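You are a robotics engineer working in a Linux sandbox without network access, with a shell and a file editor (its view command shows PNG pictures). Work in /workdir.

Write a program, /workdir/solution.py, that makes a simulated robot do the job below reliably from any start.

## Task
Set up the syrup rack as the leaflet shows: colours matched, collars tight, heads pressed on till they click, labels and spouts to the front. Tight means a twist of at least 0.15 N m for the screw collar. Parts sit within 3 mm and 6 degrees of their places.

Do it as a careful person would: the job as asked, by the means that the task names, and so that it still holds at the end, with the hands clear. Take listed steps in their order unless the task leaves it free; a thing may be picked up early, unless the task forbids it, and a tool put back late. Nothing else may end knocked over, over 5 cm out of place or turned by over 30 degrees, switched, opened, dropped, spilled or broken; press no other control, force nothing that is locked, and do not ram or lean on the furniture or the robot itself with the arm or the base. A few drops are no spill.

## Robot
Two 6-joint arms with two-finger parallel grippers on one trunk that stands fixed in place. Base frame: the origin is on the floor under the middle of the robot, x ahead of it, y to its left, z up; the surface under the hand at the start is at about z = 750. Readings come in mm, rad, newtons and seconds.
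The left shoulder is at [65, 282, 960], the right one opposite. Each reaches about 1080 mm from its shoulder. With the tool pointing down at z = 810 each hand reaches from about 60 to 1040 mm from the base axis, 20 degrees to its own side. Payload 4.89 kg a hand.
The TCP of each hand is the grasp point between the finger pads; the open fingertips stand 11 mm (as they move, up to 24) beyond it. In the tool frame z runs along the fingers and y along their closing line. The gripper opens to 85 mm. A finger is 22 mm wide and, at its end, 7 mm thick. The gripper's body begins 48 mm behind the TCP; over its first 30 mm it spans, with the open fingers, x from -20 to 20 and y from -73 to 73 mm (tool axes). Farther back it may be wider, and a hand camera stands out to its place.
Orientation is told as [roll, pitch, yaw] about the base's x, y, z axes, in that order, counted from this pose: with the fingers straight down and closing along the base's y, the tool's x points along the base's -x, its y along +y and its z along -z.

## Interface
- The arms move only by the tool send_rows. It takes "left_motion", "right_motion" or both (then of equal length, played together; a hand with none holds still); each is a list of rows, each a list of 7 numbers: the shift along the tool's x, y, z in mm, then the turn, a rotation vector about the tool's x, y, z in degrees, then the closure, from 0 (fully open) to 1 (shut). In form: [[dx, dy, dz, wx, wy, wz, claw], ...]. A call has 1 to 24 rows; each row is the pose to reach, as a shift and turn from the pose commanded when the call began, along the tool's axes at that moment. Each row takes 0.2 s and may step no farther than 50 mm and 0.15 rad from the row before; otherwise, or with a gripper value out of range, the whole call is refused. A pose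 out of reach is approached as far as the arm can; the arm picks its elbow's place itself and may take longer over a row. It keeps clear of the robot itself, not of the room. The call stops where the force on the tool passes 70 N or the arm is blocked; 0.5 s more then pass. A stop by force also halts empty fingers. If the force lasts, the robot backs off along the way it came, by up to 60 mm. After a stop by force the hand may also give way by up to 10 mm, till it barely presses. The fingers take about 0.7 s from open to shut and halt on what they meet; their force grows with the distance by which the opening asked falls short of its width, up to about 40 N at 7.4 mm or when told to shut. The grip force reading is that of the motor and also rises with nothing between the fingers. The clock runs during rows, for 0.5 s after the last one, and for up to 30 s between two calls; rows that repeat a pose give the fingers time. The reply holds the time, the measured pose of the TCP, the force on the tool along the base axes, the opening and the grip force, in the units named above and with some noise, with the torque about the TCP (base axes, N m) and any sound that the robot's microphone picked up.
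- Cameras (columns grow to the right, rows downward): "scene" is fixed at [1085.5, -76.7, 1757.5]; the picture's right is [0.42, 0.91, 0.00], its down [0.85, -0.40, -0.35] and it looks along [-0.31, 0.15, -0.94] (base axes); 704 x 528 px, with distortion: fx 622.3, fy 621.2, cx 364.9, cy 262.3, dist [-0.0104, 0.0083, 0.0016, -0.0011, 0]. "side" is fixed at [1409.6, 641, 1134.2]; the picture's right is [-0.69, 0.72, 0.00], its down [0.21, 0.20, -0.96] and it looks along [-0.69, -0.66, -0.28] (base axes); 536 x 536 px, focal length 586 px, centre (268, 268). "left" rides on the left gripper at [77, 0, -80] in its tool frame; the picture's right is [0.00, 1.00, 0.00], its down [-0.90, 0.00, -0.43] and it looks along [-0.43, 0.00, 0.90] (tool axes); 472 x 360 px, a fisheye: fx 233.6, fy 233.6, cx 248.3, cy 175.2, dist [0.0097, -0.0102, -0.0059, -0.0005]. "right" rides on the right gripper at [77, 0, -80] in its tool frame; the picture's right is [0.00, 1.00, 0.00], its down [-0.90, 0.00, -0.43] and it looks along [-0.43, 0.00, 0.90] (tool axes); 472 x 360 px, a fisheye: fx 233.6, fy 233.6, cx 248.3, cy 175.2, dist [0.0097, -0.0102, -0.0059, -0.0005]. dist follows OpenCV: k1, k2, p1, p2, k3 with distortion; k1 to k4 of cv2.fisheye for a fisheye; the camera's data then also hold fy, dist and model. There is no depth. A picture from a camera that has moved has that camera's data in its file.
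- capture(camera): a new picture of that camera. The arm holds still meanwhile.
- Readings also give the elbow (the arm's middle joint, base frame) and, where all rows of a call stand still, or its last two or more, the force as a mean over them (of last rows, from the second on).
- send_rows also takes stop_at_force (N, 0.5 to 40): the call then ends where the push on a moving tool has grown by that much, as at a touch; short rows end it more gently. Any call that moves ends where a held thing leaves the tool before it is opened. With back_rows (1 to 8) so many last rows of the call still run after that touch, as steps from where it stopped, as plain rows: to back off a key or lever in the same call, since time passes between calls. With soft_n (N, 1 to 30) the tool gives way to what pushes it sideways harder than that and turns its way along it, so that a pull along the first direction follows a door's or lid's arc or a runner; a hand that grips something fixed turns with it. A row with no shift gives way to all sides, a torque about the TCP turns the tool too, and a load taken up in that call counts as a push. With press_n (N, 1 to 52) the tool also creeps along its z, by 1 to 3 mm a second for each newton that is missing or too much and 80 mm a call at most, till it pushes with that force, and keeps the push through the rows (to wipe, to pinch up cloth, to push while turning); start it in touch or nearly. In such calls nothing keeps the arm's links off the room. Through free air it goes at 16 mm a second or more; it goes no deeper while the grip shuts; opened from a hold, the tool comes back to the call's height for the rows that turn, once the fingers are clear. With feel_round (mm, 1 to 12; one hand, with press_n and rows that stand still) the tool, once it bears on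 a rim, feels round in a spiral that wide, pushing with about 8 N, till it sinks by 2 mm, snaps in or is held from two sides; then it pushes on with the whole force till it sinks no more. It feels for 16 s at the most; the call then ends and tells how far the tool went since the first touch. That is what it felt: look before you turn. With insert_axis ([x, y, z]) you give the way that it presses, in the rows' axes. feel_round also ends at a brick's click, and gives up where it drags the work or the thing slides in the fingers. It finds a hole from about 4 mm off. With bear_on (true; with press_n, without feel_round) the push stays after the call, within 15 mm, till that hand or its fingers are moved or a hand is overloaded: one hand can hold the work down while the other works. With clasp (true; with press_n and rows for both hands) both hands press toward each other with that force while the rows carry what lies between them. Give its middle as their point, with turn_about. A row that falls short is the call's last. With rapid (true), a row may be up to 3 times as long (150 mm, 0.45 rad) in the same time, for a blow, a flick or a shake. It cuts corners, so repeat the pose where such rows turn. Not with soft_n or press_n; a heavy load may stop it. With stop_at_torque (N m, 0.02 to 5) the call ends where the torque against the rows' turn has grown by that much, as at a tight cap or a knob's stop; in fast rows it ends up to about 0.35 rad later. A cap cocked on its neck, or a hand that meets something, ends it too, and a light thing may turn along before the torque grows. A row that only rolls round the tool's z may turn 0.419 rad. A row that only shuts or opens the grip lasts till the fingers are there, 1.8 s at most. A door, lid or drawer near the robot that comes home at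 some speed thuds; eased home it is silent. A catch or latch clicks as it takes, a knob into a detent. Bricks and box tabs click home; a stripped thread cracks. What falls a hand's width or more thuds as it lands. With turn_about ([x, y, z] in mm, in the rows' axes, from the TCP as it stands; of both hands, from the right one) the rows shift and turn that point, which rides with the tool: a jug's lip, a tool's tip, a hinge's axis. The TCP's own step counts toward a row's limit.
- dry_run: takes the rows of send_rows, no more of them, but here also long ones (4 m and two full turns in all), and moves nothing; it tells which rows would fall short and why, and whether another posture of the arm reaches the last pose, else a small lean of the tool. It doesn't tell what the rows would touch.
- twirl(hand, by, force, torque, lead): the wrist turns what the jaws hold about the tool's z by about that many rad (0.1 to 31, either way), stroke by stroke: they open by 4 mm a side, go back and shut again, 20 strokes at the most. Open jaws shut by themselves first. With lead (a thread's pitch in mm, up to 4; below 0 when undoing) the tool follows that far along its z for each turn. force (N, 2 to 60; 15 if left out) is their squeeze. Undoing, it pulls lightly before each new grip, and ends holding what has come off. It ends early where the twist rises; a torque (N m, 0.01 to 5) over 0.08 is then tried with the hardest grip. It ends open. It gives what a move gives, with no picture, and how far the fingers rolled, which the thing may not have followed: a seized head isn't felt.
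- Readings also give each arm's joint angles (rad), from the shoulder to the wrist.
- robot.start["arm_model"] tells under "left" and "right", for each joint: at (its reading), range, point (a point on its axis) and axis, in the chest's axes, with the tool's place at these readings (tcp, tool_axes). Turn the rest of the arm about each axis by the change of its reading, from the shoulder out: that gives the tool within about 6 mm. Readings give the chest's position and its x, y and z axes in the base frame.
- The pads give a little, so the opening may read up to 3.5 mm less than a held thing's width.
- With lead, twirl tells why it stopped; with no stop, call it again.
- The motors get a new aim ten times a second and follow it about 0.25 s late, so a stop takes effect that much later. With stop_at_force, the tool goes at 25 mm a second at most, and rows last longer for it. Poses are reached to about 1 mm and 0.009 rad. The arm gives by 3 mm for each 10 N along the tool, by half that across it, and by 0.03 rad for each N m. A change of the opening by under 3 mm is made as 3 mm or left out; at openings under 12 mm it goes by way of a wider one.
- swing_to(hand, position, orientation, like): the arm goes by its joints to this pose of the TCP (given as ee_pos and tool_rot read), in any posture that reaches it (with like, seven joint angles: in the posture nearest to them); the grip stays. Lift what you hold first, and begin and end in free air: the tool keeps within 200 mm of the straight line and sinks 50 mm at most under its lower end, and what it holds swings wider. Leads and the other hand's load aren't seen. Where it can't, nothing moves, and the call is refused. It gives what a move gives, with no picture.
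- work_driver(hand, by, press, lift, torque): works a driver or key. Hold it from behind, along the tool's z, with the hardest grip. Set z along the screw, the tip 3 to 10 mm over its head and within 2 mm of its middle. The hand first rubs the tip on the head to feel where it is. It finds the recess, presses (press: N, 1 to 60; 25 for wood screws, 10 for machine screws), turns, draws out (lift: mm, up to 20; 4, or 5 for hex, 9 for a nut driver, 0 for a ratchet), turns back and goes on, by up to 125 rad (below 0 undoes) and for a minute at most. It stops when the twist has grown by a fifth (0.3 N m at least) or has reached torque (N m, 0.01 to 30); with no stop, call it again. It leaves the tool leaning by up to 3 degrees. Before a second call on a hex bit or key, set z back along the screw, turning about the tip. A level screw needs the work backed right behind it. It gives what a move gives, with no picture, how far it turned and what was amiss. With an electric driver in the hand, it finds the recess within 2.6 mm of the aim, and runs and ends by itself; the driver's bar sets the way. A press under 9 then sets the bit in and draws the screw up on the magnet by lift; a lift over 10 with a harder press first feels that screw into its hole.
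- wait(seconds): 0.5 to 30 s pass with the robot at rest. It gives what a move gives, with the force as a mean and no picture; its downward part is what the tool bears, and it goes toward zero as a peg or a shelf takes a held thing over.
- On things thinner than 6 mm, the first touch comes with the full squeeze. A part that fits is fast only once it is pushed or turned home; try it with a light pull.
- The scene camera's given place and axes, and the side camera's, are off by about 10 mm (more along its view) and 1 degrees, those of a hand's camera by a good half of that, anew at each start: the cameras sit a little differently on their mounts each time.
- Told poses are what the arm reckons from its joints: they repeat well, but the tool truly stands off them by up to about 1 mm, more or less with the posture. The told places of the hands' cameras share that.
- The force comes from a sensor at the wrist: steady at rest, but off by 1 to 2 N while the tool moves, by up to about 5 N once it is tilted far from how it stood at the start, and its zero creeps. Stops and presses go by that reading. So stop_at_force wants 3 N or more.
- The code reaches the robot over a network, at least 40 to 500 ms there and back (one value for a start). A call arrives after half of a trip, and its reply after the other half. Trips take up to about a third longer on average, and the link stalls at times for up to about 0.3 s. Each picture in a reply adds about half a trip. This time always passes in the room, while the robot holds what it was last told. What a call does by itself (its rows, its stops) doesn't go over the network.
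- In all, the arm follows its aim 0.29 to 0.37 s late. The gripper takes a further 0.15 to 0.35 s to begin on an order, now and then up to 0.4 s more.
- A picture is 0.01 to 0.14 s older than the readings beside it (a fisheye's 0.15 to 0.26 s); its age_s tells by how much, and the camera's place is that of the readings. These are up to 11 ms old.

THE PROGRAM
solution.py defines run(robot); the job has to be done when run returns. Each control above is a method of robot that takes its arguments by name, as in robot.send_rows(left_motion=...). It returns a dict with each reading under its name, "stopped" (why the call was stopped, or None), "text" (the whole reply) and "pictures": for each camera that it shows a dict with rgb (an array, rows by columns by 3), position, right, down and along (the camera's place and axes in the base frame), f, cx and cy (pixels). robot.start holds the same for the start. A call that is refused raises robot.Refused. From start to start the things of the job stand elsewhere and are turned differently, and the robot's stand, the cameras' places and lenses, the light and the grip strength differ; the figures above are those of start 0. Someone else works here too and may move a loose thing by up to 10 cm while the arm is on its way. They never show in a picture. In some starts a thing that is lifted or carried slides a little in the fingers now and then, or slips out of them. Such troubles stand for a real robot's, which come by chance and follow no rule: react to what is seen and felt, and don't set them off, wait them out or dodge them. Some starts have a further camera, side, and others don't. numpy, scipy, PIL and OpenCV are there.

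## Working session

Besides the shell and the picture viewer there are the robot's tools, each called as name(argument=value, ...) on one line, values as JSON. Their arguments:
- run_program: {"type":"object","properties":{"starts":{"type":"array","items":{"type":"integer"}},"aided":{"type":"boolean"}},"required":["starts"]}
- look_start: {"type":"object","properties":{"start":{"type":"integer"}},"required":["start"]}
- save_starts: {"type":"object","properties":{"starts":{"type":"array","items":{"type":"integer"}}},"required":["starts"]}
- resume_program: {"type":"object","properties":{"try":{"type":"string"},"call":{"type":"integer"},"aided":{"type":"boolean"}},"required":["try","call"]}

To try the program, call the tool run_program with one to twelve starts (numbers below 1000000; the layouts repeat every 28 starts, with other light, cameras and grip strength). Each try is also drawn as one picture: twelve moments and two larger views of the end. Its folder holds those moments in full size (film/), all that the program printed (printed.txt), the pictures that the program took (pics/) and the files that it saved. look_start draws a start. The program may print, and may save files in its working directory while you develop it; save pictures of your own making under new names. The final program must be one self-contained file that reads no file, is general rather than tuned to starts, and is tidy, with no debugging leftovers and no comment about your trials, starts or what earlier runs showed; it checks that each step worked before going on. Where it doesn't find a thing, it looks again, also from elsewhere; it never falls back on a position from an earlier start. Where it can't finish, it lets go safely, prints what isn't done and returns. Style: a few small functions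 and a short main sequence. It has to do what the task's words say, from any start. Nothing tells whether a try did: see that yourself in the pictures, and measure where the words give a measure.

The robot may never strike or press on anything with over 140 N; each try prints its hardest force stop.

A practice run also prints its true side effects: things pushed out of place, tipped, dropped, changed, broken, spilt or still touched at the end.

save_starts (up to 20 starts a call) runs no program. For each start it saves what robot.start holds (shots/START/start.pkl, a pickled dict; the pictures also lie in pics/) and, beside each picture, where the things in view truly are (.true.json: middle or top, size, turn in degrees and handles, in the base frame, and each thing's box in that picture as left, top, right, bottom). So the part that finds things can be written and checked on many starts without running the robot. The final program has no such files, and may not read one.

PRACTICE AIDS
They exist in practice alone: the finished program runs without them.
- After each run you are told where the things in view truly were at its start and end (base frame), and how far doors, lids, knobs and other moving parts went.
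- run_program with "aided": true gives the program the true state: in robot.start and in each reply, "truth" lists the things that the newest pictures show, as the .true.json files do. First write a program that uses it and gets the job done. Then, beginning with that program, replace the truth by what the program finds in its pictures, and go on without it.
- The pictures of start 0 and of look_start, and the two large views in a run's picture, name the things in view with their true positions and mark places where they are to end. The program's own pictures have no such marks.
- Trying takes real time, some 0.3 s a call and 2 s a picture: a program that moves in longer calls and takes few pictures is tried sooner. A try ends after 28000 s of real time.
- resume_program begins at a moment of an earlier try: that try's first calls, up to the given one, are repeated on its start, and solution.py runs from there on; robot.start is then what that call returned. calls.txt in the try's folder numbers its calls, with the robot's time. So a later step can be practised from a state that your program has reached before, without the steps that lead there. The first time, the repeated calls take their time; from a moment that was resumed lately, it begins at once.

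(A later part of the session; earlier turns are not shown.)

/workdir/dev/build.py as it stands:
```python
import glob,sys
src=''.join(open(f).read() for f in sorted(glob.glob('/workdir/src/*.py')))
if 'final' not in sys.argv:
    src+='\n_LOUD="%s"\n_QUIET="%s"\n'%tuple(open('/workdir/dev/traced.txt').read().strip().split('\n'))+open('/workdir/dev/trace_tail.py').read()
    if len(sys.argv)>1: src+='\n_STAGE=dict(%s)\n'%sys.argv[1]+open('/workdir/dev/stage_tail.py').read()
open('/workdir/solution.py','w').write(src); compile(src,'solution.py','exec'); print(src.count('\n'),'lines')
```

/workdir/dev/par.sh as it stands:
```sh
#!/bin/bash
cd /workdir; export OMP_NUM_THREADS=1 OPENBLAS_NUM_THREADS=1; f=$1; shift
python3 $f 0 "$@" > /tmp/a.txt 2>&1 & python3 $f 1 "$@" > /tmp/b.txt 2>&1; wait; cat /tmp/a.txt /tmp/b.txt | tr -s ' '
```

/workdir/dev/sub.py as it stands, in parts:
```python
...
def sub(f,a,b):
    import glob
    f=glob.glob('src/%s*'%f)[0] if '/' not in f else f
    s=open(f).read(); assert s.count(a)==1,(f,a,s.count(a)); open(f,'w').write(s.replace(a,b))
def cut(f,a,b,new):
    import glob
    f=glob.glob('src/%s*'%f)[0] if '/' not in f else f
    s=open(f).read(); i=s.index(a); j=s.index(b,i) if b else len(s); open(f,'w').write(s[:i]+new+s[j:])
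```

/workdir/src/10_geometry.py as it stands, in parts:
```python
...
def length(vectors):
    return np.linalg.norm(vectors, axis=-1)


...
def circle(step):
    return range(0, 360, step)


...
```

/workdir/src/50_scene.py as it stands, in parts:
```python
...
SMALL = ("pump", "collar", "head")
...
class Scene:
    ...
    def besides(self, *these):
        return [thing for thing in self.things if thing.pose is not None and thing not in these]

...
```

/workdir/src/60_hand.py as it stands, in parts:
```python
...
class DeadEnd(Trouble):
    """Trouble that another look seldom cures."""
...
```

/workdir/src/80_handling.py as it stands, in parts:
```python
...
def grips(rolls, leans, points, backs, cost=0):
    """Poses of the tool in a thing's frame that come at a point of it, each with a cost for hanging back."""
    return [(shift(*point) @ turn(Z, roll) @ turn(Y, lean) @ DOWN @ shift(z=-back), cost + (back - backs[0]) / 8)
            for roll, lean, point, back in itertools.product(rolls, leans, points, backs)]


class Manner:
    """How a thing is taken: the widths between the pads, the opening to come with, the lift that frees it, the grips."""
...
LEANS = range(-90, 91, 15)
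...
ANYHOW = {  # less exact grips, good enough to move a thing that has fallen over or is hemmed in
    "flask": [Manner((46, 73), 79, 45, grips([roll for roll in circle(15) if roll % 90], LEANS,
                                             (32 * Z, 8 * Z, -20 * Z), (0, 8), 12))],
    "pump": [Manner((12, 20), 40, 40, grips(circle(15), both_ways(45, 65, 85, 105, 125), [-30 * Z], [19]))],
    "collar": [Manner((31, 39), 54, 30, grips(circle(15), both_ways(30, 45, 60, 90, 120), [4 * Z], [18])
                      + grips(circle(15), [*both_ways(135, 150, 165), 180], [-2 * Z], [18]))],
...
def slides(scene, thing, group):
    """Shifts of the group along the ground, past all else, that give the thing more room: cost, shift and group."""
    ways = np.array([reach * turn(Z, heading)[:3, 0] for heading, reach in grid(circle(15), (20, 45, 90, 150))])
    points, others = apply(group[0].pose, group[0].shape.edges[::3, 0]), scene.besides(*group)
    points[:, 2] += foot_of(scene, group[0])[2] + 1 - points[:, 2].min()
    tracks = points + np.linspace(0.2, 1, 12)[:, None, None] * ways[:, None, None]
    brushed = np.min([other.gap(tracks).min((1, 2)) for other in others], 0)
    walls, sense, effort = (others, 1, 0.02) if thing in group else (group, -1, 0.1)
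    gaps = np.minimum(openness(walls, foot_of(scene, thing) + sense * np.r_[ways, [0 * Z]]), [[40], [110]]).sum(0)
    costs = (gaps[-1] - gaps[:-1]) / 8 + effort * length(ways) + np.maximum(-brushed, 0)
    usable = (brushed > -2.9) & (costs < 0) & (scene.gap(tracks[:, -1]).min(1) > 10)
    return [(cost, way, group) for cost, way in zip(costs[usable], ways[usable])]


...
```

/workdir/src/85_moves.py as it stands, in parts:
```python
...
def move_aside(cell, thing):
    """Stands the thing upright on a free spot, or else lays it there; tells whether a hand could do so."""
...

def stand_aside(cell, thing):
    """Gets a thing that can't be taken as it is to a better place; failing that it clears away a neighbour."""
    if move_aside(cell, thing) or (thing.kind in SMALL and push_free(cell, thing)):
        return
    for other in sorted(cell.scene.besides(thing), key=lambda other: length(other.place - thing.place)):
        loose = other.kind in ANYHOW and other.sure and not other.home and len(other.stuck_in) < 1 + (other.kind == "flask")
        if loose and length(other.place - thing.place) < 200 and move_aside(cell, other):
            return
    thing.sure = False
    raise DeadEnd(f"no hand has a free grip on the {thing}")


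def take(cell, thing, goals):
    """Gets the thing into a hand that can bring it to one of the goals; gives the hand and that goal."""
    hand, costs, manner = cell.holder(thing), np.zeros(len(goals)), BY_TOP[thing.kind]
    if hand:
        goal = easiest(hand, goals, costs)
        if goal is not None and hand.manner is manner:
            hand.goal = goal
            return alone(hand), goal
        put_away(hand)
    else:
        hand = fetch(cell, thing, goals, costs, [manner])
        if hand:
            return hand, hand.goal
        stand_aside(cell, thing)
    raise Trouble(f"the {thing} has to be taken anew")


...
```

```bash
cd /workdir && python3 - <<'EOF'
exec(open('/workdir/dev/sub.py').read())
sub('80','''    "flask": [Manner((46, 73), 79, 45, grips([roll for roll in circle(15) if roll % 90], LEANS,
                                             (32 * Z, 8 * Z, -20 * Z), (0, 8), 12))],''',
'''    "flask": [Manner((46, 54), 68, 45, grips(circle(90), LEANS, (-20 * Z, -45 * Z), (0, 8, 15), 6)),
              Manner((46, 73), 79, 45, grips([roll for roll in circle(15) if roll % 90], LEANS,
                                             (32 * Z, 8 * Z, -20 * Z), (0, 8), 12))],''')
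sub('80','''np.r_[ways, [0 * Z]]), [[40], [110]]).sum(0)''','''np.r_[ways, [0 * Z]]), enough).sum(0)''')
sub('80','''    walls, sense, effort = (others, 1, 0.02) if thing in group else (group, -1, 0.1)
''','''    walls, sense, effort = (others, 1, 0.02) if thing in group else (group, -1, 0.1)
    enough = [[thing.shape.girth + 22], [110]]
''')
cut('85','def stand_aside(cell, thing):','def take(cell, thing, goals):','''def clear_neighbour(cell, thing):
    """Moves aside the nearest loose thing that may be in the way; tells whether there was one."""
    for other in sorted(cell.scene.besides(thing), key=lambda other: length(other.place - thing.place)):
        loose = other.kind in ANYHOW and other.sure and not other.home and len(other.stuck_in) < 1 + (other.kind == "flask")
        if loose and length(other.place - thing.place) < 200 and move_aside(cell, other):
            return True
    return False


def stand_aside(cell, thing):
    """Gets a thing that can't be taken as it is to a better place, or makes room round it."""
    means = (move_aside, push_free, clear_neighbour) if thing.kind in SMALL else (move_aside, clear_neighbour, push_free)
    if not any(attempt(cell, thing) for attempt in means):
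        thing.sure = False
        raise DeadEnd(f"no hand has a free grip on the {thing}")


''')
EOF
sed -n '/^def move_aside/,/^def take/p' src/85_moves.py; cat dev/sub.py; python3 dev/build.py; time dev/par.sh dev/mc4.py 0 90 | sort -k2 -n | grep -v '^OK.*| *$' | cut -c1-220
```

```text
def move_aside(cell, thing):
    """Stands the thing upright on a free spot, or else lays it there; tells whether a hand could do so."""
    thing.stuck_in.append(thing.pose)
    for attitude in attitudes(thing):
        hand = fetch(cell, thing, *free_spots(cell.scene, thing, attitude), [BY_TOP[thing.kind], *ANYHOW[thing.kind]])
        if hand:
            set_down(hand, hand.goal)
            return True
    return False


def clear_neighbour(cell, thing):
    """Moves aside the nearest loose thing that may be in the way; tells whether there was one."""
    for other in sorted(cell.scene.besides(thing), key=lambda other: length(other.place - thing.place)):
        loose = other.kind in ANYHOW and other.sure and not other.home and len(other.stuck_in) < 1 + (other.kind == "flask")
        if loose and length(other.place - thing.place) < 200 and move_aside(cell, other):
            return True
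    return False


def stand_aside(cell, thing):
    """Gets a thing that can't be taken as it is to a better place, or makes room round it."""
    means = (move_aside, push_free, clear_neighbour) if thing.kind in SMALL else (move_aside, clear_neighbour, push_free)
    if not any(attempt(cell, thing) for attempt in means):
        thing.sure = False
        raise DeadEnd(f"no hand has a free grip on the {thing}")


def take(cell, thing, goals):
import os; os.chdir('/workdir')
def sub(f,a,b):
    import glob
    f=glob.glob('src/%s*'%f)[0] if '/' not in f else f
    s=open(f).read(); assert s.count(a)==1,(f,a,s.count(a)); open(f,'w').write(s.replace(a,b))
def cut(f,a,b,new):
    import glob
    f=glob.glob('src/%s*'%f)[0] if '/' not in f else f
    s=open(f).read(); i=s.index(a); j=s.index(b,i) if b else len(s); open(f,'w').write(s[:i]+new+s[j:])
1904 lines
OK 0 1s L19 at [ 786. -146.] h-9 rackgap 6 | r:green_flask 15>75
OK 1 1s L1 at [ 613. -268.] h118 rackgap 109 | r:orange_flask 15>75
OK 2 1s L2 at [ 664. -159.] h-143 rackgap 120 | r:green_flask 45>45
OK 3 1s L19 at [ 750. -149.] h22 rackgap 3 | r:green_flask 0>90 ANY LYING r:green_flask 30>60
OK 4 1s L4 at [ 807. -177.] h-141 rackgap 30 | r:green_flask 45>45
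OK 5 1s L5 at [ 672. -254.] h17 rackgap 38 | r:green_flask 30>60
OK 6 1s L19 at [ 786. -141.] h8 rackgap 6 | r:green_flask 0>90 ANY LYING r:green_flask 45>45
OK 7 1s L7 at [653. -2.] h77 rackgap 30 | r:green_flask 15>75
OK 8 1s L8 at [636. -41.] h66 rackgap 27 | l:green_flask 30>60 ANY
OK 9 1s L19 at [ 781. -149.] h40 rackgap 11 | r:green_flask 30>60 ANY
OK 10 1s L10 at [ 768. -178.] h-175 rackgap 98 | r:green_flask 45>45
OK 11 2s L11 at [ 830. -100.] h53 rackgap 15 | r:cream_flask 0>90 LYING r:cream_flask 45>45
OK 12 1s L19 at [ 804. -145.] h0 rackgap 8 | r:green_flask 15>90 ANY LYING r:green_flask 45>45
OK 13 1s L13 at [ 737. -146.] h-173 rackgap 67 | r:green_flask 15>75
OK 14 1s L14 at [ 605. -162.] h-129 rackgap 97 | r:cream_flask 30>60
OK 15 1s L19 at [ 800. -177.] h-7 rackgap 35 | r:green_flask 0>90 ANY LYING r:green_flask 30>60
OK 16 1s L16 at [ 641. -310.] h66 rackgap 109 | r:orange_flask 0>90 LYING r:orange_flask 45>45
OK 17 1s L19 at [ 785. -268.] h30 rackgap 120 | r:green_flask 15>75
OK 18 1s L19 at [ 771. -146.] h-5 rackgap 8 | r:green_flask 0>90 ANY LYING r:green_flask 45>45
OK 19 1s L21 at [ 723. -332.] h-80 rackgap 52 | r:orange_flask 45>45
OK 20 1s L22 at [709. -70.] h-67 rackgap 19 | r:green_flask 45>45
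OK 21 1s L19 at [ 776. -168.] h-3 rackgap 30 | r:green_flask 0>90 ANY LYING r:green_flask 45>45
OK 22 1s L25 at [ 692. -326.] h165 rackgap 127 | r:green_flask 15>75
OK 23 1s L26 at [ 872. -262.] h-131 rackgap 120 | r:cream_flask 45>45
OK 24 2s L19 at [ 793. -173.] h17 rackgap 41 | r:green_flask 0>90 LYING r:green_flask 45>45
OK 25 1s L0 at [ 609. -351.] h0 rackgap 200 | r:orange_flask 45>45
OK 26 2s L1 at [ 706. -147.] h-160 rackgap -7 | r:PUSH flask [94. 0.] lean 12 (0s) r:green_flask 30>60
OK 27 1s L19 at [ 800. -141.] h7 rackgap 9 | r:green_flask 15>90 ANY LYING r:green_flask 30>60
OK 28 1s L3 at [ 707. -400.] h-168 rackgap 144 | r:orange_flask 45>45
OK 29 1s L4 at [ 716. -220.] h46 rackgap 17 | r:green_flask 30>60
OK 30 1s L19 at [ 799. -170.] h22 rackgap 40 | r:green_flask 15>75
OK 31 2s L6 at [ 742. -242.] h-106 rackgap 11 | r:orange_flask 0>90 LYING r:orange_flask 30>60
OK 32 1s L7 at [837. 165.] h-61 rackgap 21 | l:green_flask 15>75
OK 33 1s L19 at [ 780. -147.] h3 rackgap 11 | r:green_flask 0>90 ANY LYING r:green_flask 45>45
OK 34 1s L9 at [859. 120.] h174 rackgap 7 | r:cream_flask 30>60
OK 35 1s L10 at [889. -8.] h34 rackgap 35 | r:cream_flask 0>90 ANY LYING r:cream_flask 45>45
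OK 36 1s L19 at [ 784. -160.] h12 rackgap 25 | r:green_flask 0>90 ANY LYING r:green_flask 30>60
OK 37 2s L12 at [ 560. -212.] h66 rackgap 124 | r:cream_flask 30>60
OK 38 1s L13 at [ 876. -165.] h-24 rackgap 65 | r:cream_flask 0>90 LYING r:cream_flask 30>60
OK 39 1s L19 at [ 793. -153.] h6 rackgap 19 | r:green_flask 0>90 ANY LYING r:green_flask 45>45
OK 40 1s L15 at [ 580. -328.] h-80 rackgap 133 | r:orange_flask 45>45
OK 41 2s L16 at [ 612. -302.] h99 rackgap 114 | r:orange_flask 30>60
OK 42 1s L19 at [ 773. -144.] h28 rackgap 5 | r:green_flask 0>90 ANY LYING r:green_flask 30>60
OK 43 1s L20 at [ 582. -306.] h-148 rackgap 120 | r:orange_flask 30>60
OK 44 1s L21 at [ 804. -295.] h58 rackgap 105 | r:green_flask 30>60
OK 45 1s L19 at [ 779. -154.] h34 rackgap 15 | r:green_flask 30>60 ANY
FAIL 46 0s L23 at [717. -96.] h-23 rackgap -7 NOGRIP |
OK 47 1s L25 at [ 761. -214.] h-175 rackgap 31 | r:cream_flask 30>60
OK 48 1s L19 at [ 808. -153.] h28 rackgap 30 | r:green_flask 0>90 LYING r:green_flask 30>60
OK 49 1s L27 at [ 756. -317.] h-176 rackgap 175 | r:cream_flask 45>45
OK 50 1s L0 at [ 716. -200.] h118 rackgap 15 | r:green_flask 15>75
OK 51 1s L19 at [ 779. -155.] h2 rackgap 18 | r:green_flask 0>90 ANY LYING r:green_flask 45>45
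FAIL 52 4s L2 at [592. 117.] h42 rackgap -7 NOGRIP |
OK 53 1s L3 at [ 822. -182.] h37 rackgap 40 | r:green_flask 0>90 LYING r:green_flask 45>45
OK 54 2s L19 at [ 785. -137.] h21 rackgap 4 | r:green_flask 0>90 ANY LYING r:green_flask 30>60
OK 55 1s L5 at [ 747. -216.] h24 rackgap 32 | r:green_flask 15>75
OK 56 1s L6 at [ 623. -384.] h118 rackgap 103 | r:orange_flask 15>75
OK 57 1s L19 at [ 795. -132.] h8 rackgap 0 | r:green_flask 0>90 LYING r:green_flask 45>45
OK 58 1s L8 at [793. -68.] h-170 rackgap 119 | l:orange_flask 30>60
OK 59 1s L9 at [769. -32.] h67 rackgap 27 | l:green_flask 15>75 ANY
OK 60 1s L19 at [ 783. -144.] h44 rackgap 6 | r:green_flask 15>75 ANY LYING r:green_flask 30>60
FAIL 61 1s L11 at [ 701. -106.] h156 rackgap -7 NOGRIP |
OK 62 2s L12 at [ 659. -161.] h42 rackgap 120 | r:orange_flask 30>60
OK 63 1s L19 at [ 804. -135.] h5 rackgap 2 | r:green_flask 0>90 LYING r:green_flask 45>45
OK 64 1s L14 at [ 550. -218.] h-110 rackgap 120 | r:orange_flask 30>60
OK 65 2s L15 at [ 692. -138.] h59 rackgap 3 | r:cream_flask 30>60
OK 66 0s L19 at [ 780. -163.] h24 rackgap 26 | r:green_flask 15>75
OK 67 1s L19 at [ 833. -177.] h4 rackgap 45 | r:green_flask 0>90 LYING r:green_flask 45>45
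OK 68 1s L20 at [ 630. -182.] h-165 rackgap 11 | l:orange_flask 15>75
OK 69 1s L19 at [ 793. -116.] h30 rackgap -7 | r:green_flask 15>75 ANY LYING r:green_flask 30>60
OK 70 2s L22 at [ 713. -115.] h61 rackgap 1 | r:orange_flask 0>90 LYING r:orange_flask 45>45
OK 71 1s L23 at [ 772. -196.] h73 rackgap 42 | r:green_flask 30>60
OK 72 1s L19 at [ 788. -147.] h-3 rackgap 8 | r:green_flask 0>90 ANY LYING r:green_flask 45>45
OK 73 1s L26 at [ 697. -258.] h-92 rackgap 85 | r:green_flask 45>45
OK 74 2s L27 at [725. 130.] h-75 rackgap 15 | r:cream_flask 30>60
OK 75 1s L19 at [ 794. -150.] h27 rackgap 20 | r:green_flask 0>90 LYING r:green_flask 30>60
OK 76 1s L1 at [ 603. -167.] h116 rackgap 47 | r:orange_flask 15>75
OK 77 1s L2 at [863. -71.] h114 rackgap 121 | r:cream_flask 30>60
OK 78 0s L19 at [ 794. -161.] h36 rackgap 30 | r:green_flask 15>75
OK 79 1s L4 at [ 756. -277.] h20 rackgap 98 | r:cream_flask 15>75
OK 80 1s L5 at [ 698. -332.] h-149 rackgap 114 | r:green_flask 45>45
OK 81 1s L19 at [ 800. -166.] h23 rackgap 37 | r:green_flask 15>90 ANY LYING r:green_flask 30>60
OK 82 1s L7 at [ 722. -299.] h-49 rackgap 158 | r:green_flask 45>45
OK 83 2s L8 at [ 585. -150.] h123 rackgap 120 | r:green_flask 0>90 LYING r:green_flask 45>45
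OK 84 1s L19 at [ 786. -146.] h5 rackgap 11 | r:green_flask 0>90 ANY LYING r:green_flask 30>60
OK 85 1s L10 at [785. -59.] h28 rackgap -7 | r:green_flask 0>90 LYING r:green_flask 45>45
OK 86 3s L11 at [ 672. -112.] h123 rackgap -7 | r:PUSH rack [91. 24.] lean 12 (1s) r:green_flask 30>60
OK 87 1s L19 at [ 786. -148.] h16 rackgap 15 | r:green_flask 0>90 ANY LYING r:green_flask 30>60
OK 88 1s L13 at [ 683. -260.] h74 rackgap 121 | r:orange_flask 45>45
OK 89 1s L14 at [ 749. -319.] h-38 rackgap 169 | r:green_flask 30>60
real	1m19.107s
user	2m26.818s
sys	0m2.136s
```

```bash
cd /workdir && cp -r src backups/src_v11 && time dev/par.sh dev/dry.py | cut -c1-200 | tail -40
```

```text
0 | 10s | rows | 2445 | rack | 72.0 | l:orange_flask 5>45 | r:rack 0>0 | l:cream_pump 10>10
2 | 14s | rows | 2124 | rack | 54.0 | r:rack 0>0
4 | 8s | rows | 2090 | rack | 51.0 | r:rack 0>0
6 | 11s | rows | 2163 | rack | 0.0 | l:orange_pump 10>10 | l:cream_head 10>10
8 | 14s | rows | 2188 | rack | 45.0 | r:rack 0>0
10 | 13s | rows | 2331 | rack | 116.0 | r:cream_flask 9>15 | r:green_flask 46>45 | l:rack 0>0 | r:orange_flask 15>15
12 | 14s | rows | 2393 | rack | 0.0 | r:cream_flask 45>45 | r:green_flask 46>45
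14 | 11s | rows | 2451 | rack | 0.0 | r:cream_flask 32>45 | l:orange_flask 6>30 | r:green_flask 47>45
16 | 6s | rows | 2038 | rack | 0.0 | l:cream_head 30>30
20 | 8s | rows | 2135 | rack | 43.0 | r:rack 0>0 | l:cream_pump 10>10 | l:cream_head 20>20
22 | 9s | rows | 2359 | rack | 34.0 | r:orange_flask 46>45 | l:green_flask 31>30 | r:rack 0>0 | r:cream_flask 15>15 | l:green_head 20>20
25 | 9s | rows | 2256 | rack | 23.0 | r:orange_flask 45>45 | r:rack 0>0 | l:green_head 10>10
27 | 7s | rows | 2070 | rack | 0.0 | r:orange_flask 22>60
1 | 7s | rows | 2050 | rack | 0.0 | r:orange_flask 5>0
3 | 9s | rows | 2390 | rack | 40.0 | r:orange_flask 47>45 | r:green_flask 47>45 | r:rack 0>0 | l:cream_pump 10>10 | l:orange_pump 10>10 | l:green_head 10>10
5 | 12s | rows | 2042 | rack | 0.0 | l:green_head 30>30
7 | 7s | rows | 2209 | rack | 45.0 | r:green_flask 46>45 | r:rack 0>0
9 | 6s | rows | 1995 | rack | 0.0
11 | 7s | rows | 2252 | rack | 0.0 | r:orange_flask 12>0 | r:green_flask 31>60 | l:cream_head 20>20
13 | 7s | rows | 2201 | rack | 23.0 | r:rack 0>0 | l:cream_pump 10>10 | l:cream_head 20>20 | l:green_head 10>10
15 | 8s | rows | 2180 | rack | 0.0 | r:cream_flask 37>30
19 | 7s | rows | 2239 | rack | 0.0 | r:green_flask 10>90 ANY LYING | r:green_flask 31>60 ANY | l:green_head 20>20
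21 | 8s | rows | 2236 | rack | 11.0 | r:green_flask 47>45 | r:rack 0>0 | l:cream_pump 10>10
23 | 14s | rows | 2487 | rack | 36.0 | r:cream_flask 34>60 ANY | r:orange_flask 33>45 | r:rack 0>0
26 | 12s | rows | 2135 | rack | 36.0 | r:orange_flask 15>75 | r:rack 0>0 | l:cream_pump 10>10 | l:cream_head 10>10
real	2m12.276s
user	3m54.434s
sys	0m1.271s
```

```bash
cd /workdir && python3 dev/build.py && (dev/par.sh dev/mc3.py all > /tmp/mc3_v11.txt 2>&1 &) ; ls runs | tail -3
```

```text
1904 lines
033_start1422
033_start1423
033_start1426
```

run_program(starts=[1447,1475,1503,1445,1446,1452], aided=true)

```text
start 1447: the program ran to its end; ended at 961 s after 366 calls; force stops 0; side effects: none; picture: runs/034_start1447/film.png
truly, at the start (base frame, mm): syrup rack middle [721.0, -1.0, 768.0], turned -47.0 degrees; vanilla flask middle [808.0, -230.0, 825.0], turned 87.0 degrees; cream pump middle [645.0, 260.0, 840.0], turned 90.0 degrees; caramel flask middle [665.0, -303.0, 825.0], turned 48.0 degrees; orange pump middle [645.0, 332.0, 840.0], turned 90.0 degrees; mint flask middle [788.0, -156.0, 785.0], turned 128.0 degrees; green pump middle [645.0, 188.0, 840.0], turned 90.0 degrees; screw collar middle [815.0, 188.0, 766.0], turned 90.0 degrees; cream pump head middle [744.0, 332.0, 768.0], turned 90.0 degrees; screw collar middle [815.0, 260.0, 766.0], turned 90.0 degrees; orange pump head middle [744.0, 188.0, 768.0], turned 90.0 degrees; screw collar middle [815.0, 332.0, 766.0], turned 90.0 degrees; green pump head middle [744.0, 260.0, 768.0], turned 90.0 degrees; coffee cup middle [452.0, 283.0, 784.0], turned -176.0 degrees; leaflet middle [447.0, -19.0, 883.0], turned 89.0 degrees; wide draining board middle [730.0, 260.0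, 814.0], turned 90.0 degrees
truly, at the end (base frame, mm): syrup rack middle [721.0, -1.0, 768.0], turned -47.0 degrees; vanilla flask middle [671.0, 51.0, 827.0], turned -47.0 degrees; cream pump middle [672.0, 51.0, 858.0], turned 45.0 degrees; caramel flask middle [721.0, -1.0, 827.0], turned -46.0 degrees; orange pump middle [721.0, -1.0, 858.0], turned 47.0 degrees; mint flask middle [770.0, -54.0, 827.0], turned -47.0 degrees; green pump middle [769.0, -55.0, 858.0], turned 111.0 degrees; screw collar middle [770.0, -54.0, 892.0], turned -147.0 degrees; cream pump head middle [662.0, 42.0, 939.0], turned -47.0 degrees; screw collar middle [671.0, 51.0, 892.0], turned -149.0 degrees; orange pump head middle [710.0, -10.0, 939.0], turned -49.0 degrees; screw collar middle [721.0, -1.0, 892.0], turned -146.0 degrees; green pump head middle [759.0, -64.0, 939.0], turned -48.0 degrees; saucer middle [421.0, 460.0, 761.0], turned -101.0 degrees; wooden tray middle [381.0, -410.0, 757.0], turned 88.0 degrees; coffee cup middle [452.0, 283.0, 784.0], turned -176.0 degrees

start 1475: the program ran to its end; ended at 1271 s after 436 calls; force stops 0; side effects: none; picture: runs/034_start1475/film.png
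truly, at the start (base frame, mm): syrup rack middle [721.0, -2.0, 768.0], turned -47.0 degrees; vanilla flask middle [808.0, -230.0, 825.0], turned 87.0 degrees; cream pump middle [645.0, 260.0, 840.0], turned 90.0 degrees; caramel flask middle [665.0, -304.0, 825.0], turned 48.0 degrees; orange pump middle [645.0, 332.0, 840.0], turned 90.0 degrees; mint flask middle [788.0, -156.0, 785.0], turned 128.0 degrees; green pump middle [645.0, 188.0, 840.0], turned 90.0 degrees; screw collar middle [815.0, 188.0, 766.0], turned 90.0 degrees; cream pump head middle [744.0, 332.0, 768.0], turned 90.0 degrees; screw collar middle [815.0, 260.0, 766.0], turned 90.0 degrees; orange pump head middle [744.0, 188.0, 768.0], turned 90.0 degrees; screw collar middle [815.0, 332.0, 766.0], turned 90.0 degrees; green pump head middle [744.0, 260.0, 768.0], turned 90.0 degrees; leaflet middle [447.0, -19.0, 883.0], turned 89.0 degrees; wide draining board middle [730.0, 260.0, 814.0], turned 90.0 degrees; coffee cup middle [452.0, 283.0, 784.0], turned -176.0 degrees
truly, at the end (base frame, mm): syrup rack middle [721.0, -2.0, 768.0], turned -47.0 degrees; vanilla flask middle [673.0, 52.0, 827.0], turned -47.0 degrees; cream pump middle [673.0, 51.0, 858.0], turned 50.0 degrees; caramel flask middle [720.0, -2.0, 827.0], turned -47.0 degrees; orange pump middle [720.0, -2.0, 858.0], turned 44.0 degrees; mint flask middle [770.0, -55.0, 827.0], turned -46.0 degrees; green pump middle [771.0, -55.0, 858.0], turned 58.0 degrees; screw collar middle [770.0, -55.0, 892.0], turned -152.0 degrees; cream pump head middle [663.0, 42.0, 939.0], turned -45.0 degrees; screw collar middle [720.0, -2.0, 892.0], turned -148.0 degrees; orange pump head middle [710.0, -11.0, 939.0], turned -48.0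 degrees; screw collar middle [673.0, 52.0, 892.0], turned -141.0 degrees; green pump head middle [761.0, -64.0, 939.0], turned -49.0 degrees; saucer middle [421.0, 460.0, 761.0], turned -101.0 degrees; wooden tray middle [381.0, -410.0, 757.0], turned 88.0 degrees; coffee cup middle [452.0, 283.0, 784.0], turned -176.0 degrees
52 Setback: the green flask slipped out of the fingers.
98 Setback: the fingers did not get the green flask.
212 Setback: the orange pump slipped out of the fingers.

start 1503: the program ran to its end; ended at 1025 s after 367 calls; force stops 0; side effects: none; picture: runs/034_start1503/film.png
truly, at the start (base frame, mm): syrup rack middle [721.0, -2.0, 768.0], turned -47.0 degrees; vanilla flask middle [808.0, -230.0, 825.0], turned 87.0 degrees; cream pump middle [645.0, 260.0, 840.0], turned 90.0 degrees; caramel flask middle [665.0, -304.0, 825.0], turned 48.0 degrees; orange pump middle [645.0, 332.0, 840.0], turned 90.0 degrees; mint flask middle [788.0, -156.0, 785.0], turned 128.0 degrees; green pump middle [645.0, 188.0, 840.0], turned 90.0 degrees; screw collar middle [815.0, 188.0, 766.0], turned 90.0 degrees; cream pump head middle [744.0, 332.0, 768.0], turned 90.0 degrees; screw collar middle [815.0, 260.0, 766.0], turned 90.0 degrees; orange pump head middle [744.0, 188.0, 768.0], turned 90.0 degrees; screw collar middle [815.0, 332.0, 766.0], turned 90.0 degrees; green pump head middle [744.0, 260.0, 768.0], turned 90.0 degrees; coffee cup middle [452.0, 283.0, 784.0], turned -176.0 degrees; leaflet middle [447.0, -19.0, 883.0], turned 89.0 degrees; saucer middle [421.0, 460.0, 761.0], turned -101.0 degrees
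truly, at the end (base frame, mm): syrup rack middle [721.0, -2.0, 768.0], turned -47.0 degrees; vanilla flask middle [672.0, 50.0, 827.0], turned -47.0 degrees; cream pump middle [672.0, 50.0, 858.0], turned 52.0 degrees; caramel flask middle [721.0, -2.0, 827.0], turned -47.0 degrees; orange pump middle [721.0, -2.0, 858.0], turned 54.0 degrees; mint flask middle [771.0, -54.0, 827.0], turned -46.0 degrees; green pump middle [771.0, -54.0, 858.0], turned 45.0 degrees; screw collar middle [771.0, -54.0, 892.0], turned -158.0 degrees; cream pump head middle [662.0, 41.0, 939.0], turned -48.0 degrees; screw collar middle [721.0, -2.0, 892.0], turned -156.0 degrees; orange pump head middle [711.0, -11.0, 939.0], turned -48.0 degrees; screw collar middle [672.0, 50.0, 892.0], turned -156.0 degrees; green pump head middle [761.0, -64.0, 939.0], turned -48.0 degrees; saucer middle [421.0, 460.0, 761.0], turned -101.0 degrees; wooden tray middle [381.0, -410.0, 757.0], turned 88.0 degrees; coffee cup middle [452.0, 283.0, 784.0], turned -176.0 degrees

start 1445: the program ran to its end; ended at 1075 s after 381 calls; force stops 0; side effects: none; picture: runs/034_start1445/film.png
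truly, at the start (base frame, mm): syrup rack middle [778.0, -39.0, 768.0], turned -166.0 degrees; vanilla flask middle [854.0, -260.0, 825.0], turned -142.0 degrees; cream pump middle [695.0, 210.0, 840.0], turned 90.0 degrees; caramel flask middle [686.0, -243.0, 825.0], turned -54.0 degrees; orange pump middle [695.0, 282.0, 840.0], turned 90.0 degrees; mint flask middle [767.0, -237.0, 825.0], turned -1.0 degrees; green pump middle [695.0, 138.0, 840.0], turned 90.0 degrees; screw collar middle [875.0, 136.0, 766.0], turned 127.0 degrees; cream pump head middle [794.0, 282.0, 768.0], turned 90.0 degrees; screw collar middle [865.0, 210.0, 766.0], turned 90.0 degrees; orange pump head middle [794.0, 138.0, 768.0], turned 90.0 degrees; screw collar middle [865.0, 282.0, 766.0], turned 90.0 degrees; green pump head middle [792.0, 198.0, 768.0], turned -46.0 degrees; leaflet middle [490.0, -50.0, 883.0], turned 90.0 degrees; coffee cup middle [490.0, 237.0, 784.0], turned -174.0 degrees; saucer middle [523.0, 417.0, 761.0], turned -96.0 degrees
truly, at the end (base frame, mm): syrup rack middle [737.0, -16.0, 768.0], turned -166.0 degrees; vanilla flask middle [807.0, 1.0, 827.0], turned -166.0 degrees; cream pump middle [807.0, 1.0, 858.0], turned -64.0 degrees; caramel flask middle [737.0, -16.0, 827.0], turned -165.0 degrees; orange pump middle [737.0, -16.0, 858.0], turned -80.0 degrees; mint flask middle [668.0, -34.0, 827.0], turned -166.0 degrees; green pump middle [668.0, -34.0, 858.0], turned -80.0 degrees; screw collar middle [737.0, -16.0, 892.0], turned 126.0 degrees; cream pump head middle [804.0, 14.0, 939.0], turned -165.0 degrees; screw collar middle [668.0, -34.0, 892.0], turned 93.0 degrees; orange pump head middle [734.0, -3.0, 939.0], turned -166.0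 degrees; screw collar middle [807.0, 1.0, 892.0], turned 152.0 degrees; green pump head middle [665.0, -20.0, 939.0], turned -168.0 degrees; wooden tray middle [458.0, -446.0, 757.0], turned 82.0 degrees; saucer middle [523.0, 417.0, 761.0], turned -96.0 degrees
53 Setback: the rack slipped out of the fingers.

start 1446: the program ran to its end; ended at 1053 s after 348 calls; force stops 0; side effects: none; picture: runs/034_start1446/film.png
truly, at the start (base frame, mm): syrup rack middle [713.0, 69.0, 768.0], turned -178.0 degrees; vanilla flask middle [752.0, -283.0, 825.0], turned 85.0 degrees; cream pump middle [645.0, 260.0, 840.0], turned 90.0 degrees; caramel flask middle [594.0, -263.0, 825.0], turned 66.0 degrees; orange pump middle [645.0, 332.0, 840.0], turned 90.0 degrees; mint flask middle [725.0, -200.0, 825.0], turned 9.0 degrees; green pump middle [645.0, 188.0, 840.0], turned 90.0 degrees; screw collar middle [815.0, 188.0, 766.0], turned 90.0 degrees; cream pump head middle [746.0, 345.0, 768.0], turned -130.0 degrees; screw collar middle [815.0, 260.0, 766.0], turned 90.0 degrees; orange pump head middle [759.0, 193.0, 768.0], turned 145.0 degrees; screw collar middle [811.0, 319.0, 766.0], turned -33.0 degrees; green pump head middle [735.0, 266.0, 768.0], turned -142.0 degrees; coffee cup middle [416.0, 288.0, 784.0], turned 175.0 degrees; leaflet middle [440.0, 0.0, 883.0], turned 90.0 degrees; wide draining board middle [730.0, 260.0, 814.0], turned 90.0 degrees
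truly, at the end (base frame, mm): syrup rack middle [713.0, 69.0, 768.0], turned -178.0 degrees; vanilla flask middle [786.0, 71.0, 827.0], turned -178.0 degrees; cream pump middle [786.0, 71.0, 858.0], turned -78.0 degrees; caramel flask middle [713.0, 69.0, 827.0], turned -177.0 degrees; orange pump middle [713.0, 69.0, 858.0], turned -87.0 degrees; mint flask middle [641.0, 67.0, 827.0], turned -176.0 degrees; green pump middle [641.0, 67.0, 858.0], turned -78.0 degrees; screw collar middle [641.0, 67.0, 892.0], turned 80.0 degrees; cream pump head middle [785.0, 84.0, 939.0], turned -178.0 degrees; screw collar middle [786.0, 71.0, 892.0], turned 75.0 degrees; orange pump head middle [713.0, 83.0, 939.0], turned -179.0 degrees; screw collar middle [713.0, 69.0, 892.0], turned -41.0 degrees; green pump head middle [641.0, 81.0, 939.0], turned -177.0 degrees; saucer middle [460.0, 484.0, 761.0], turned -73.0 degrees; wooden tray middle [372.0, -396.0, 757.0], turned 86.0 degrees; coffee cup middle [416.0, 288.0, 784.0], turned 175.0 degrees

start 1452: the program ran to its end; ended at 1160 s after 418 calls; force stops 0; side effects: none; picture: runs/034_start1452/film.png
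truly, at the start (base frame, mm): syrup rack middle [731.0, -18.0, 768.0], turned -166.0 degrees; vanilla flask middle [663.0, -333.0, 825.0], turned 73.0 degrees; cream pump middle [695.0, 210.0, 840.0], turned 90.0 degrees; caramel flask middle [678.0, -228.0, 825.0], turned -143.0 degrees; orange pump middle [695.0, 282.0, 840.0], turned 90.0 degrees; mint flask middle [746.0, -311.0, 825.0], turned 77.0 degrees; green pump middle [695.0, 138.0, 840.0], turned 90.0 degrees; screw collar middle [865.0, 138.0, 766.0], turned 90.0 degrees; cream pump head middle [794.0, 282.0, 768.0], turned 90.0 degrees; screw collar middle [862.0, 195.0, 766.0], turned 171.0 degrees; orange pump head middle [805.0, 140.0, 768.0], turned 111.0 degrees; screw collar middle [865.0, 282.0, 766.0], turned 90.0 degrees; green pump head middle [793.0, 214.0, 768.0], turned -101.0 degrees; leaflet middle [490.0, -50.0, 883.0], turned 90.0 degrees; coffee cup middle [489.0, 236.0, 784.0], turned -176.0 degrees; saucer middle [463.0, 421.0, 761.0], turned -74.0 degrees
truly, at the end (base frame, mm): syrup rack middle [731.0, -18.0, 768.0], turned -166.0 degrees; vanilla flask middle [801.0, -1.0, 827.0], turned -165.0 degrees; cream pump middle [801.0, -2.0, 858.0], turned 104.0 degrees; caramel flask middle [732.0, -18.0, 827.0], turned -166.0 degrees; orange pump middle [732.0, -18.0, 858.0], turned -83.0 degrees; mint flask middle [662.0, -35.0, 827.0], turned -166.0 degrees; green pump middle [663.0, -35.0, 858.0], turned -85.0 degrees; screw collar middle [662.0, -35.0, 892.0], turned 83.0 degrees; cream pump head middle [798.0, 12.0, 939.0], turned -166.0 degrees; screw collar middle [801.0, -1.0, 892.0], turned 165.0 degrees; orange pump head middle [729.0, -5.0, 939.0], turned -167.0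 degrees; screw collar middle [732.0, -18.0, 892.0], turned 81.0 degrees; green pump head middle [660.0, -22.0, 939.0], turned -167.0 degrees; wooden tray middle [466.0, -449.0, 757.0], turned 101.0 degrees; saucer middle [463.0, 421.0, 761.0], turned -74.0 degrees
86 Setback: the orange flask slipped out of the fingers.
279 Setback: the cream head slipped out of the fingers.
317 Setback: the cream head has to be taken anew.
```

```bash
cd /workdir && for r in runs/034_*; do echo "== $r"; grep -E '!!|PRINT|leant' $r/trace.txt | cut -c1-200; done; grep -c '^OK' /tmp/mc3_v11.txt; grep -v '^OK' /tmp/mc3_v11.txt | cut -c1-200
```

```text
== runs/034_start1445
 53  !! MOVED syrup rack [780. -39. 787.] -> [737. -17. 768.] yaw -166.0 -166.0 tilt 1 0 in tool [-0.3 36.4 20.1] [-4.9 39.7 42.5]
 53 PRINT Setback: the rack slipped out of the fingers.
 92  !! MOVED caramel flask [ 685. -243.  870.] -> [ 738.  -44. 1006.] yaw -54.0 -154.0 tilt 0 0 in tool [ 0.8  0.3 31.8] [ 0.6 -0.7 38. ]
374   !! MOVED green pump head [665. -20. 947.] -> [665. -20. 939.] yaw -167.0 -168.0 tilt 0 0 in tool [-14.1   3.7  22.7] [-14.9   3.9  19.6]
== runs/034_start1446
341   !! MOVED green pump head [640.  81. 947.] -> [641.  81. 939.] yaw -178.0 -177.0 tilt 0 0 in tool [-14.9  -2.8  21.9] [-15.3  -3.4  18.3]
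== runs/034_start1447
 79  !! MOVED vanilla flask [ 808. -229.  871.] -> [ 712.  -22. 1006.] yaw 87.0 -10.0 tilt 0 0 in tool [ 1.  -0.5 30.9] [ 1.3  0.1 35.9]
202   !! MOVED screw collar1 [671.  52. 896.] -> [671.  51. 892.] yaw 40.0 -150.0 tilt 0 0 in tool [ 1.9 -0.9 17.5] [-1.4 -0.6 18.1]
== runs/034_start1452
 61  !! MOVED vanilla flask [ 663. -333.  825.] -> [ 662. -334.  847.] yaw 73.0 74.0 tilt 0 0 in tool [ 0.7  0.1 31.9] [-0.5  0.1 54.2]
 86  !! MOVED caramel flask [ 678. -227.  825.] -> [ 674. -225.  825.] yaw -142.0 -141.0 tilt 0 3 in tool [-0.5  0.1 32.2] [ 1.3  3.7 76.5]
 86 PRINT Setback: the orange flask slipped out of the fingers.
 87  !! MOVED caramel flask [ 674. -225.  825.] -> [ 674. -229.  825.] yaw -141.0 -141.0 tilt 3 0 in tool [ 1.3  3.7 76.5] [  1.    3.7 202.4]
279   !! MOVED cream pump head [795. 283. 804.] -> [804. 296. 765.] yaw 89.0 83.0 tilt 2 76 in tool [-13.8  -0.3  15.6] [-96.4  36.8 199. ]
279 PRINT Setback: the cream head slipped out of the fingers.
317 PRINT Setback: the cream head has to be taken anew.
== runs/034_start1475
 52     !! MOVED mint flask [ 787. -156.  830.] -> [ 829. -136.  775.] yaw 129.0 -126.0 tilt 90 90 in tool [-32.9   0.5   8. ] [ 46.   68.3 185.7]
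 52 PRINT Setback: the green flask slipped out of the fingers.
 90    !! MOVED mint flask [ 771. -440.  775.] -> [ 795. -489.  775.] yaw -66.0 -66.0 tilt 90 90
 98 PRINT Setback: the fingers did not get the green flask.
212 PRINT Setback: the orange pump slipped out of the fingers.
== runs/034_start1503
 57     !! MOVED mint flask [ 770. -440.  785.] -> [ 785. -436.  775.] yaw -172.0 -110.0 tilt 90 90 in tool [-32.3  -0.3   7.3] [-30.4  16.6  14.5]
108
FAIL 40 018130 105 cream pump tilt 88 board [-7. 17.] rack [ -19. -210.] 22s NOGRIP | l:PUSH pump [ 12. -21.] lean 12 (2s) r:orange_head 10>10 l:PUSH pump [49. 0.] lean 12 (2s) l:PUSH pump [ 12. -21.]
FAIL 50 021128 117 cream pump tilt 93 board [-36. -23.] rack [-135. -232.] 81s NOGRIP | l:PUSH pump [24. 0.] lean 60 (6s) l:PUSH pump [23. -6.] lean 45 (4s) l:PUSH pump [49. 0.] lean 30 (2s) r:PUSH pu
FAIL 54 021140 166 cream pump tilt 83 board [-120. 31.] rack [-224. -240.] 133s NOGRIP | l:PUSH pump [-13. -47.] lean 30 (52s)
FAIL 98 0301109 733 green head tilt 177 board [-180. -81.] rack [ 57. -196.] 4s NOGRIP |
FAIL 71 021147 579 collar tilt 82 board [-192. -448.] rack [-134. 155.] 11s NOGRIP |
FAIL 85 0301102 356 collar tilt 180 board [-136. -151.] rack [148. 40.] 4s NOGRIP |
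```

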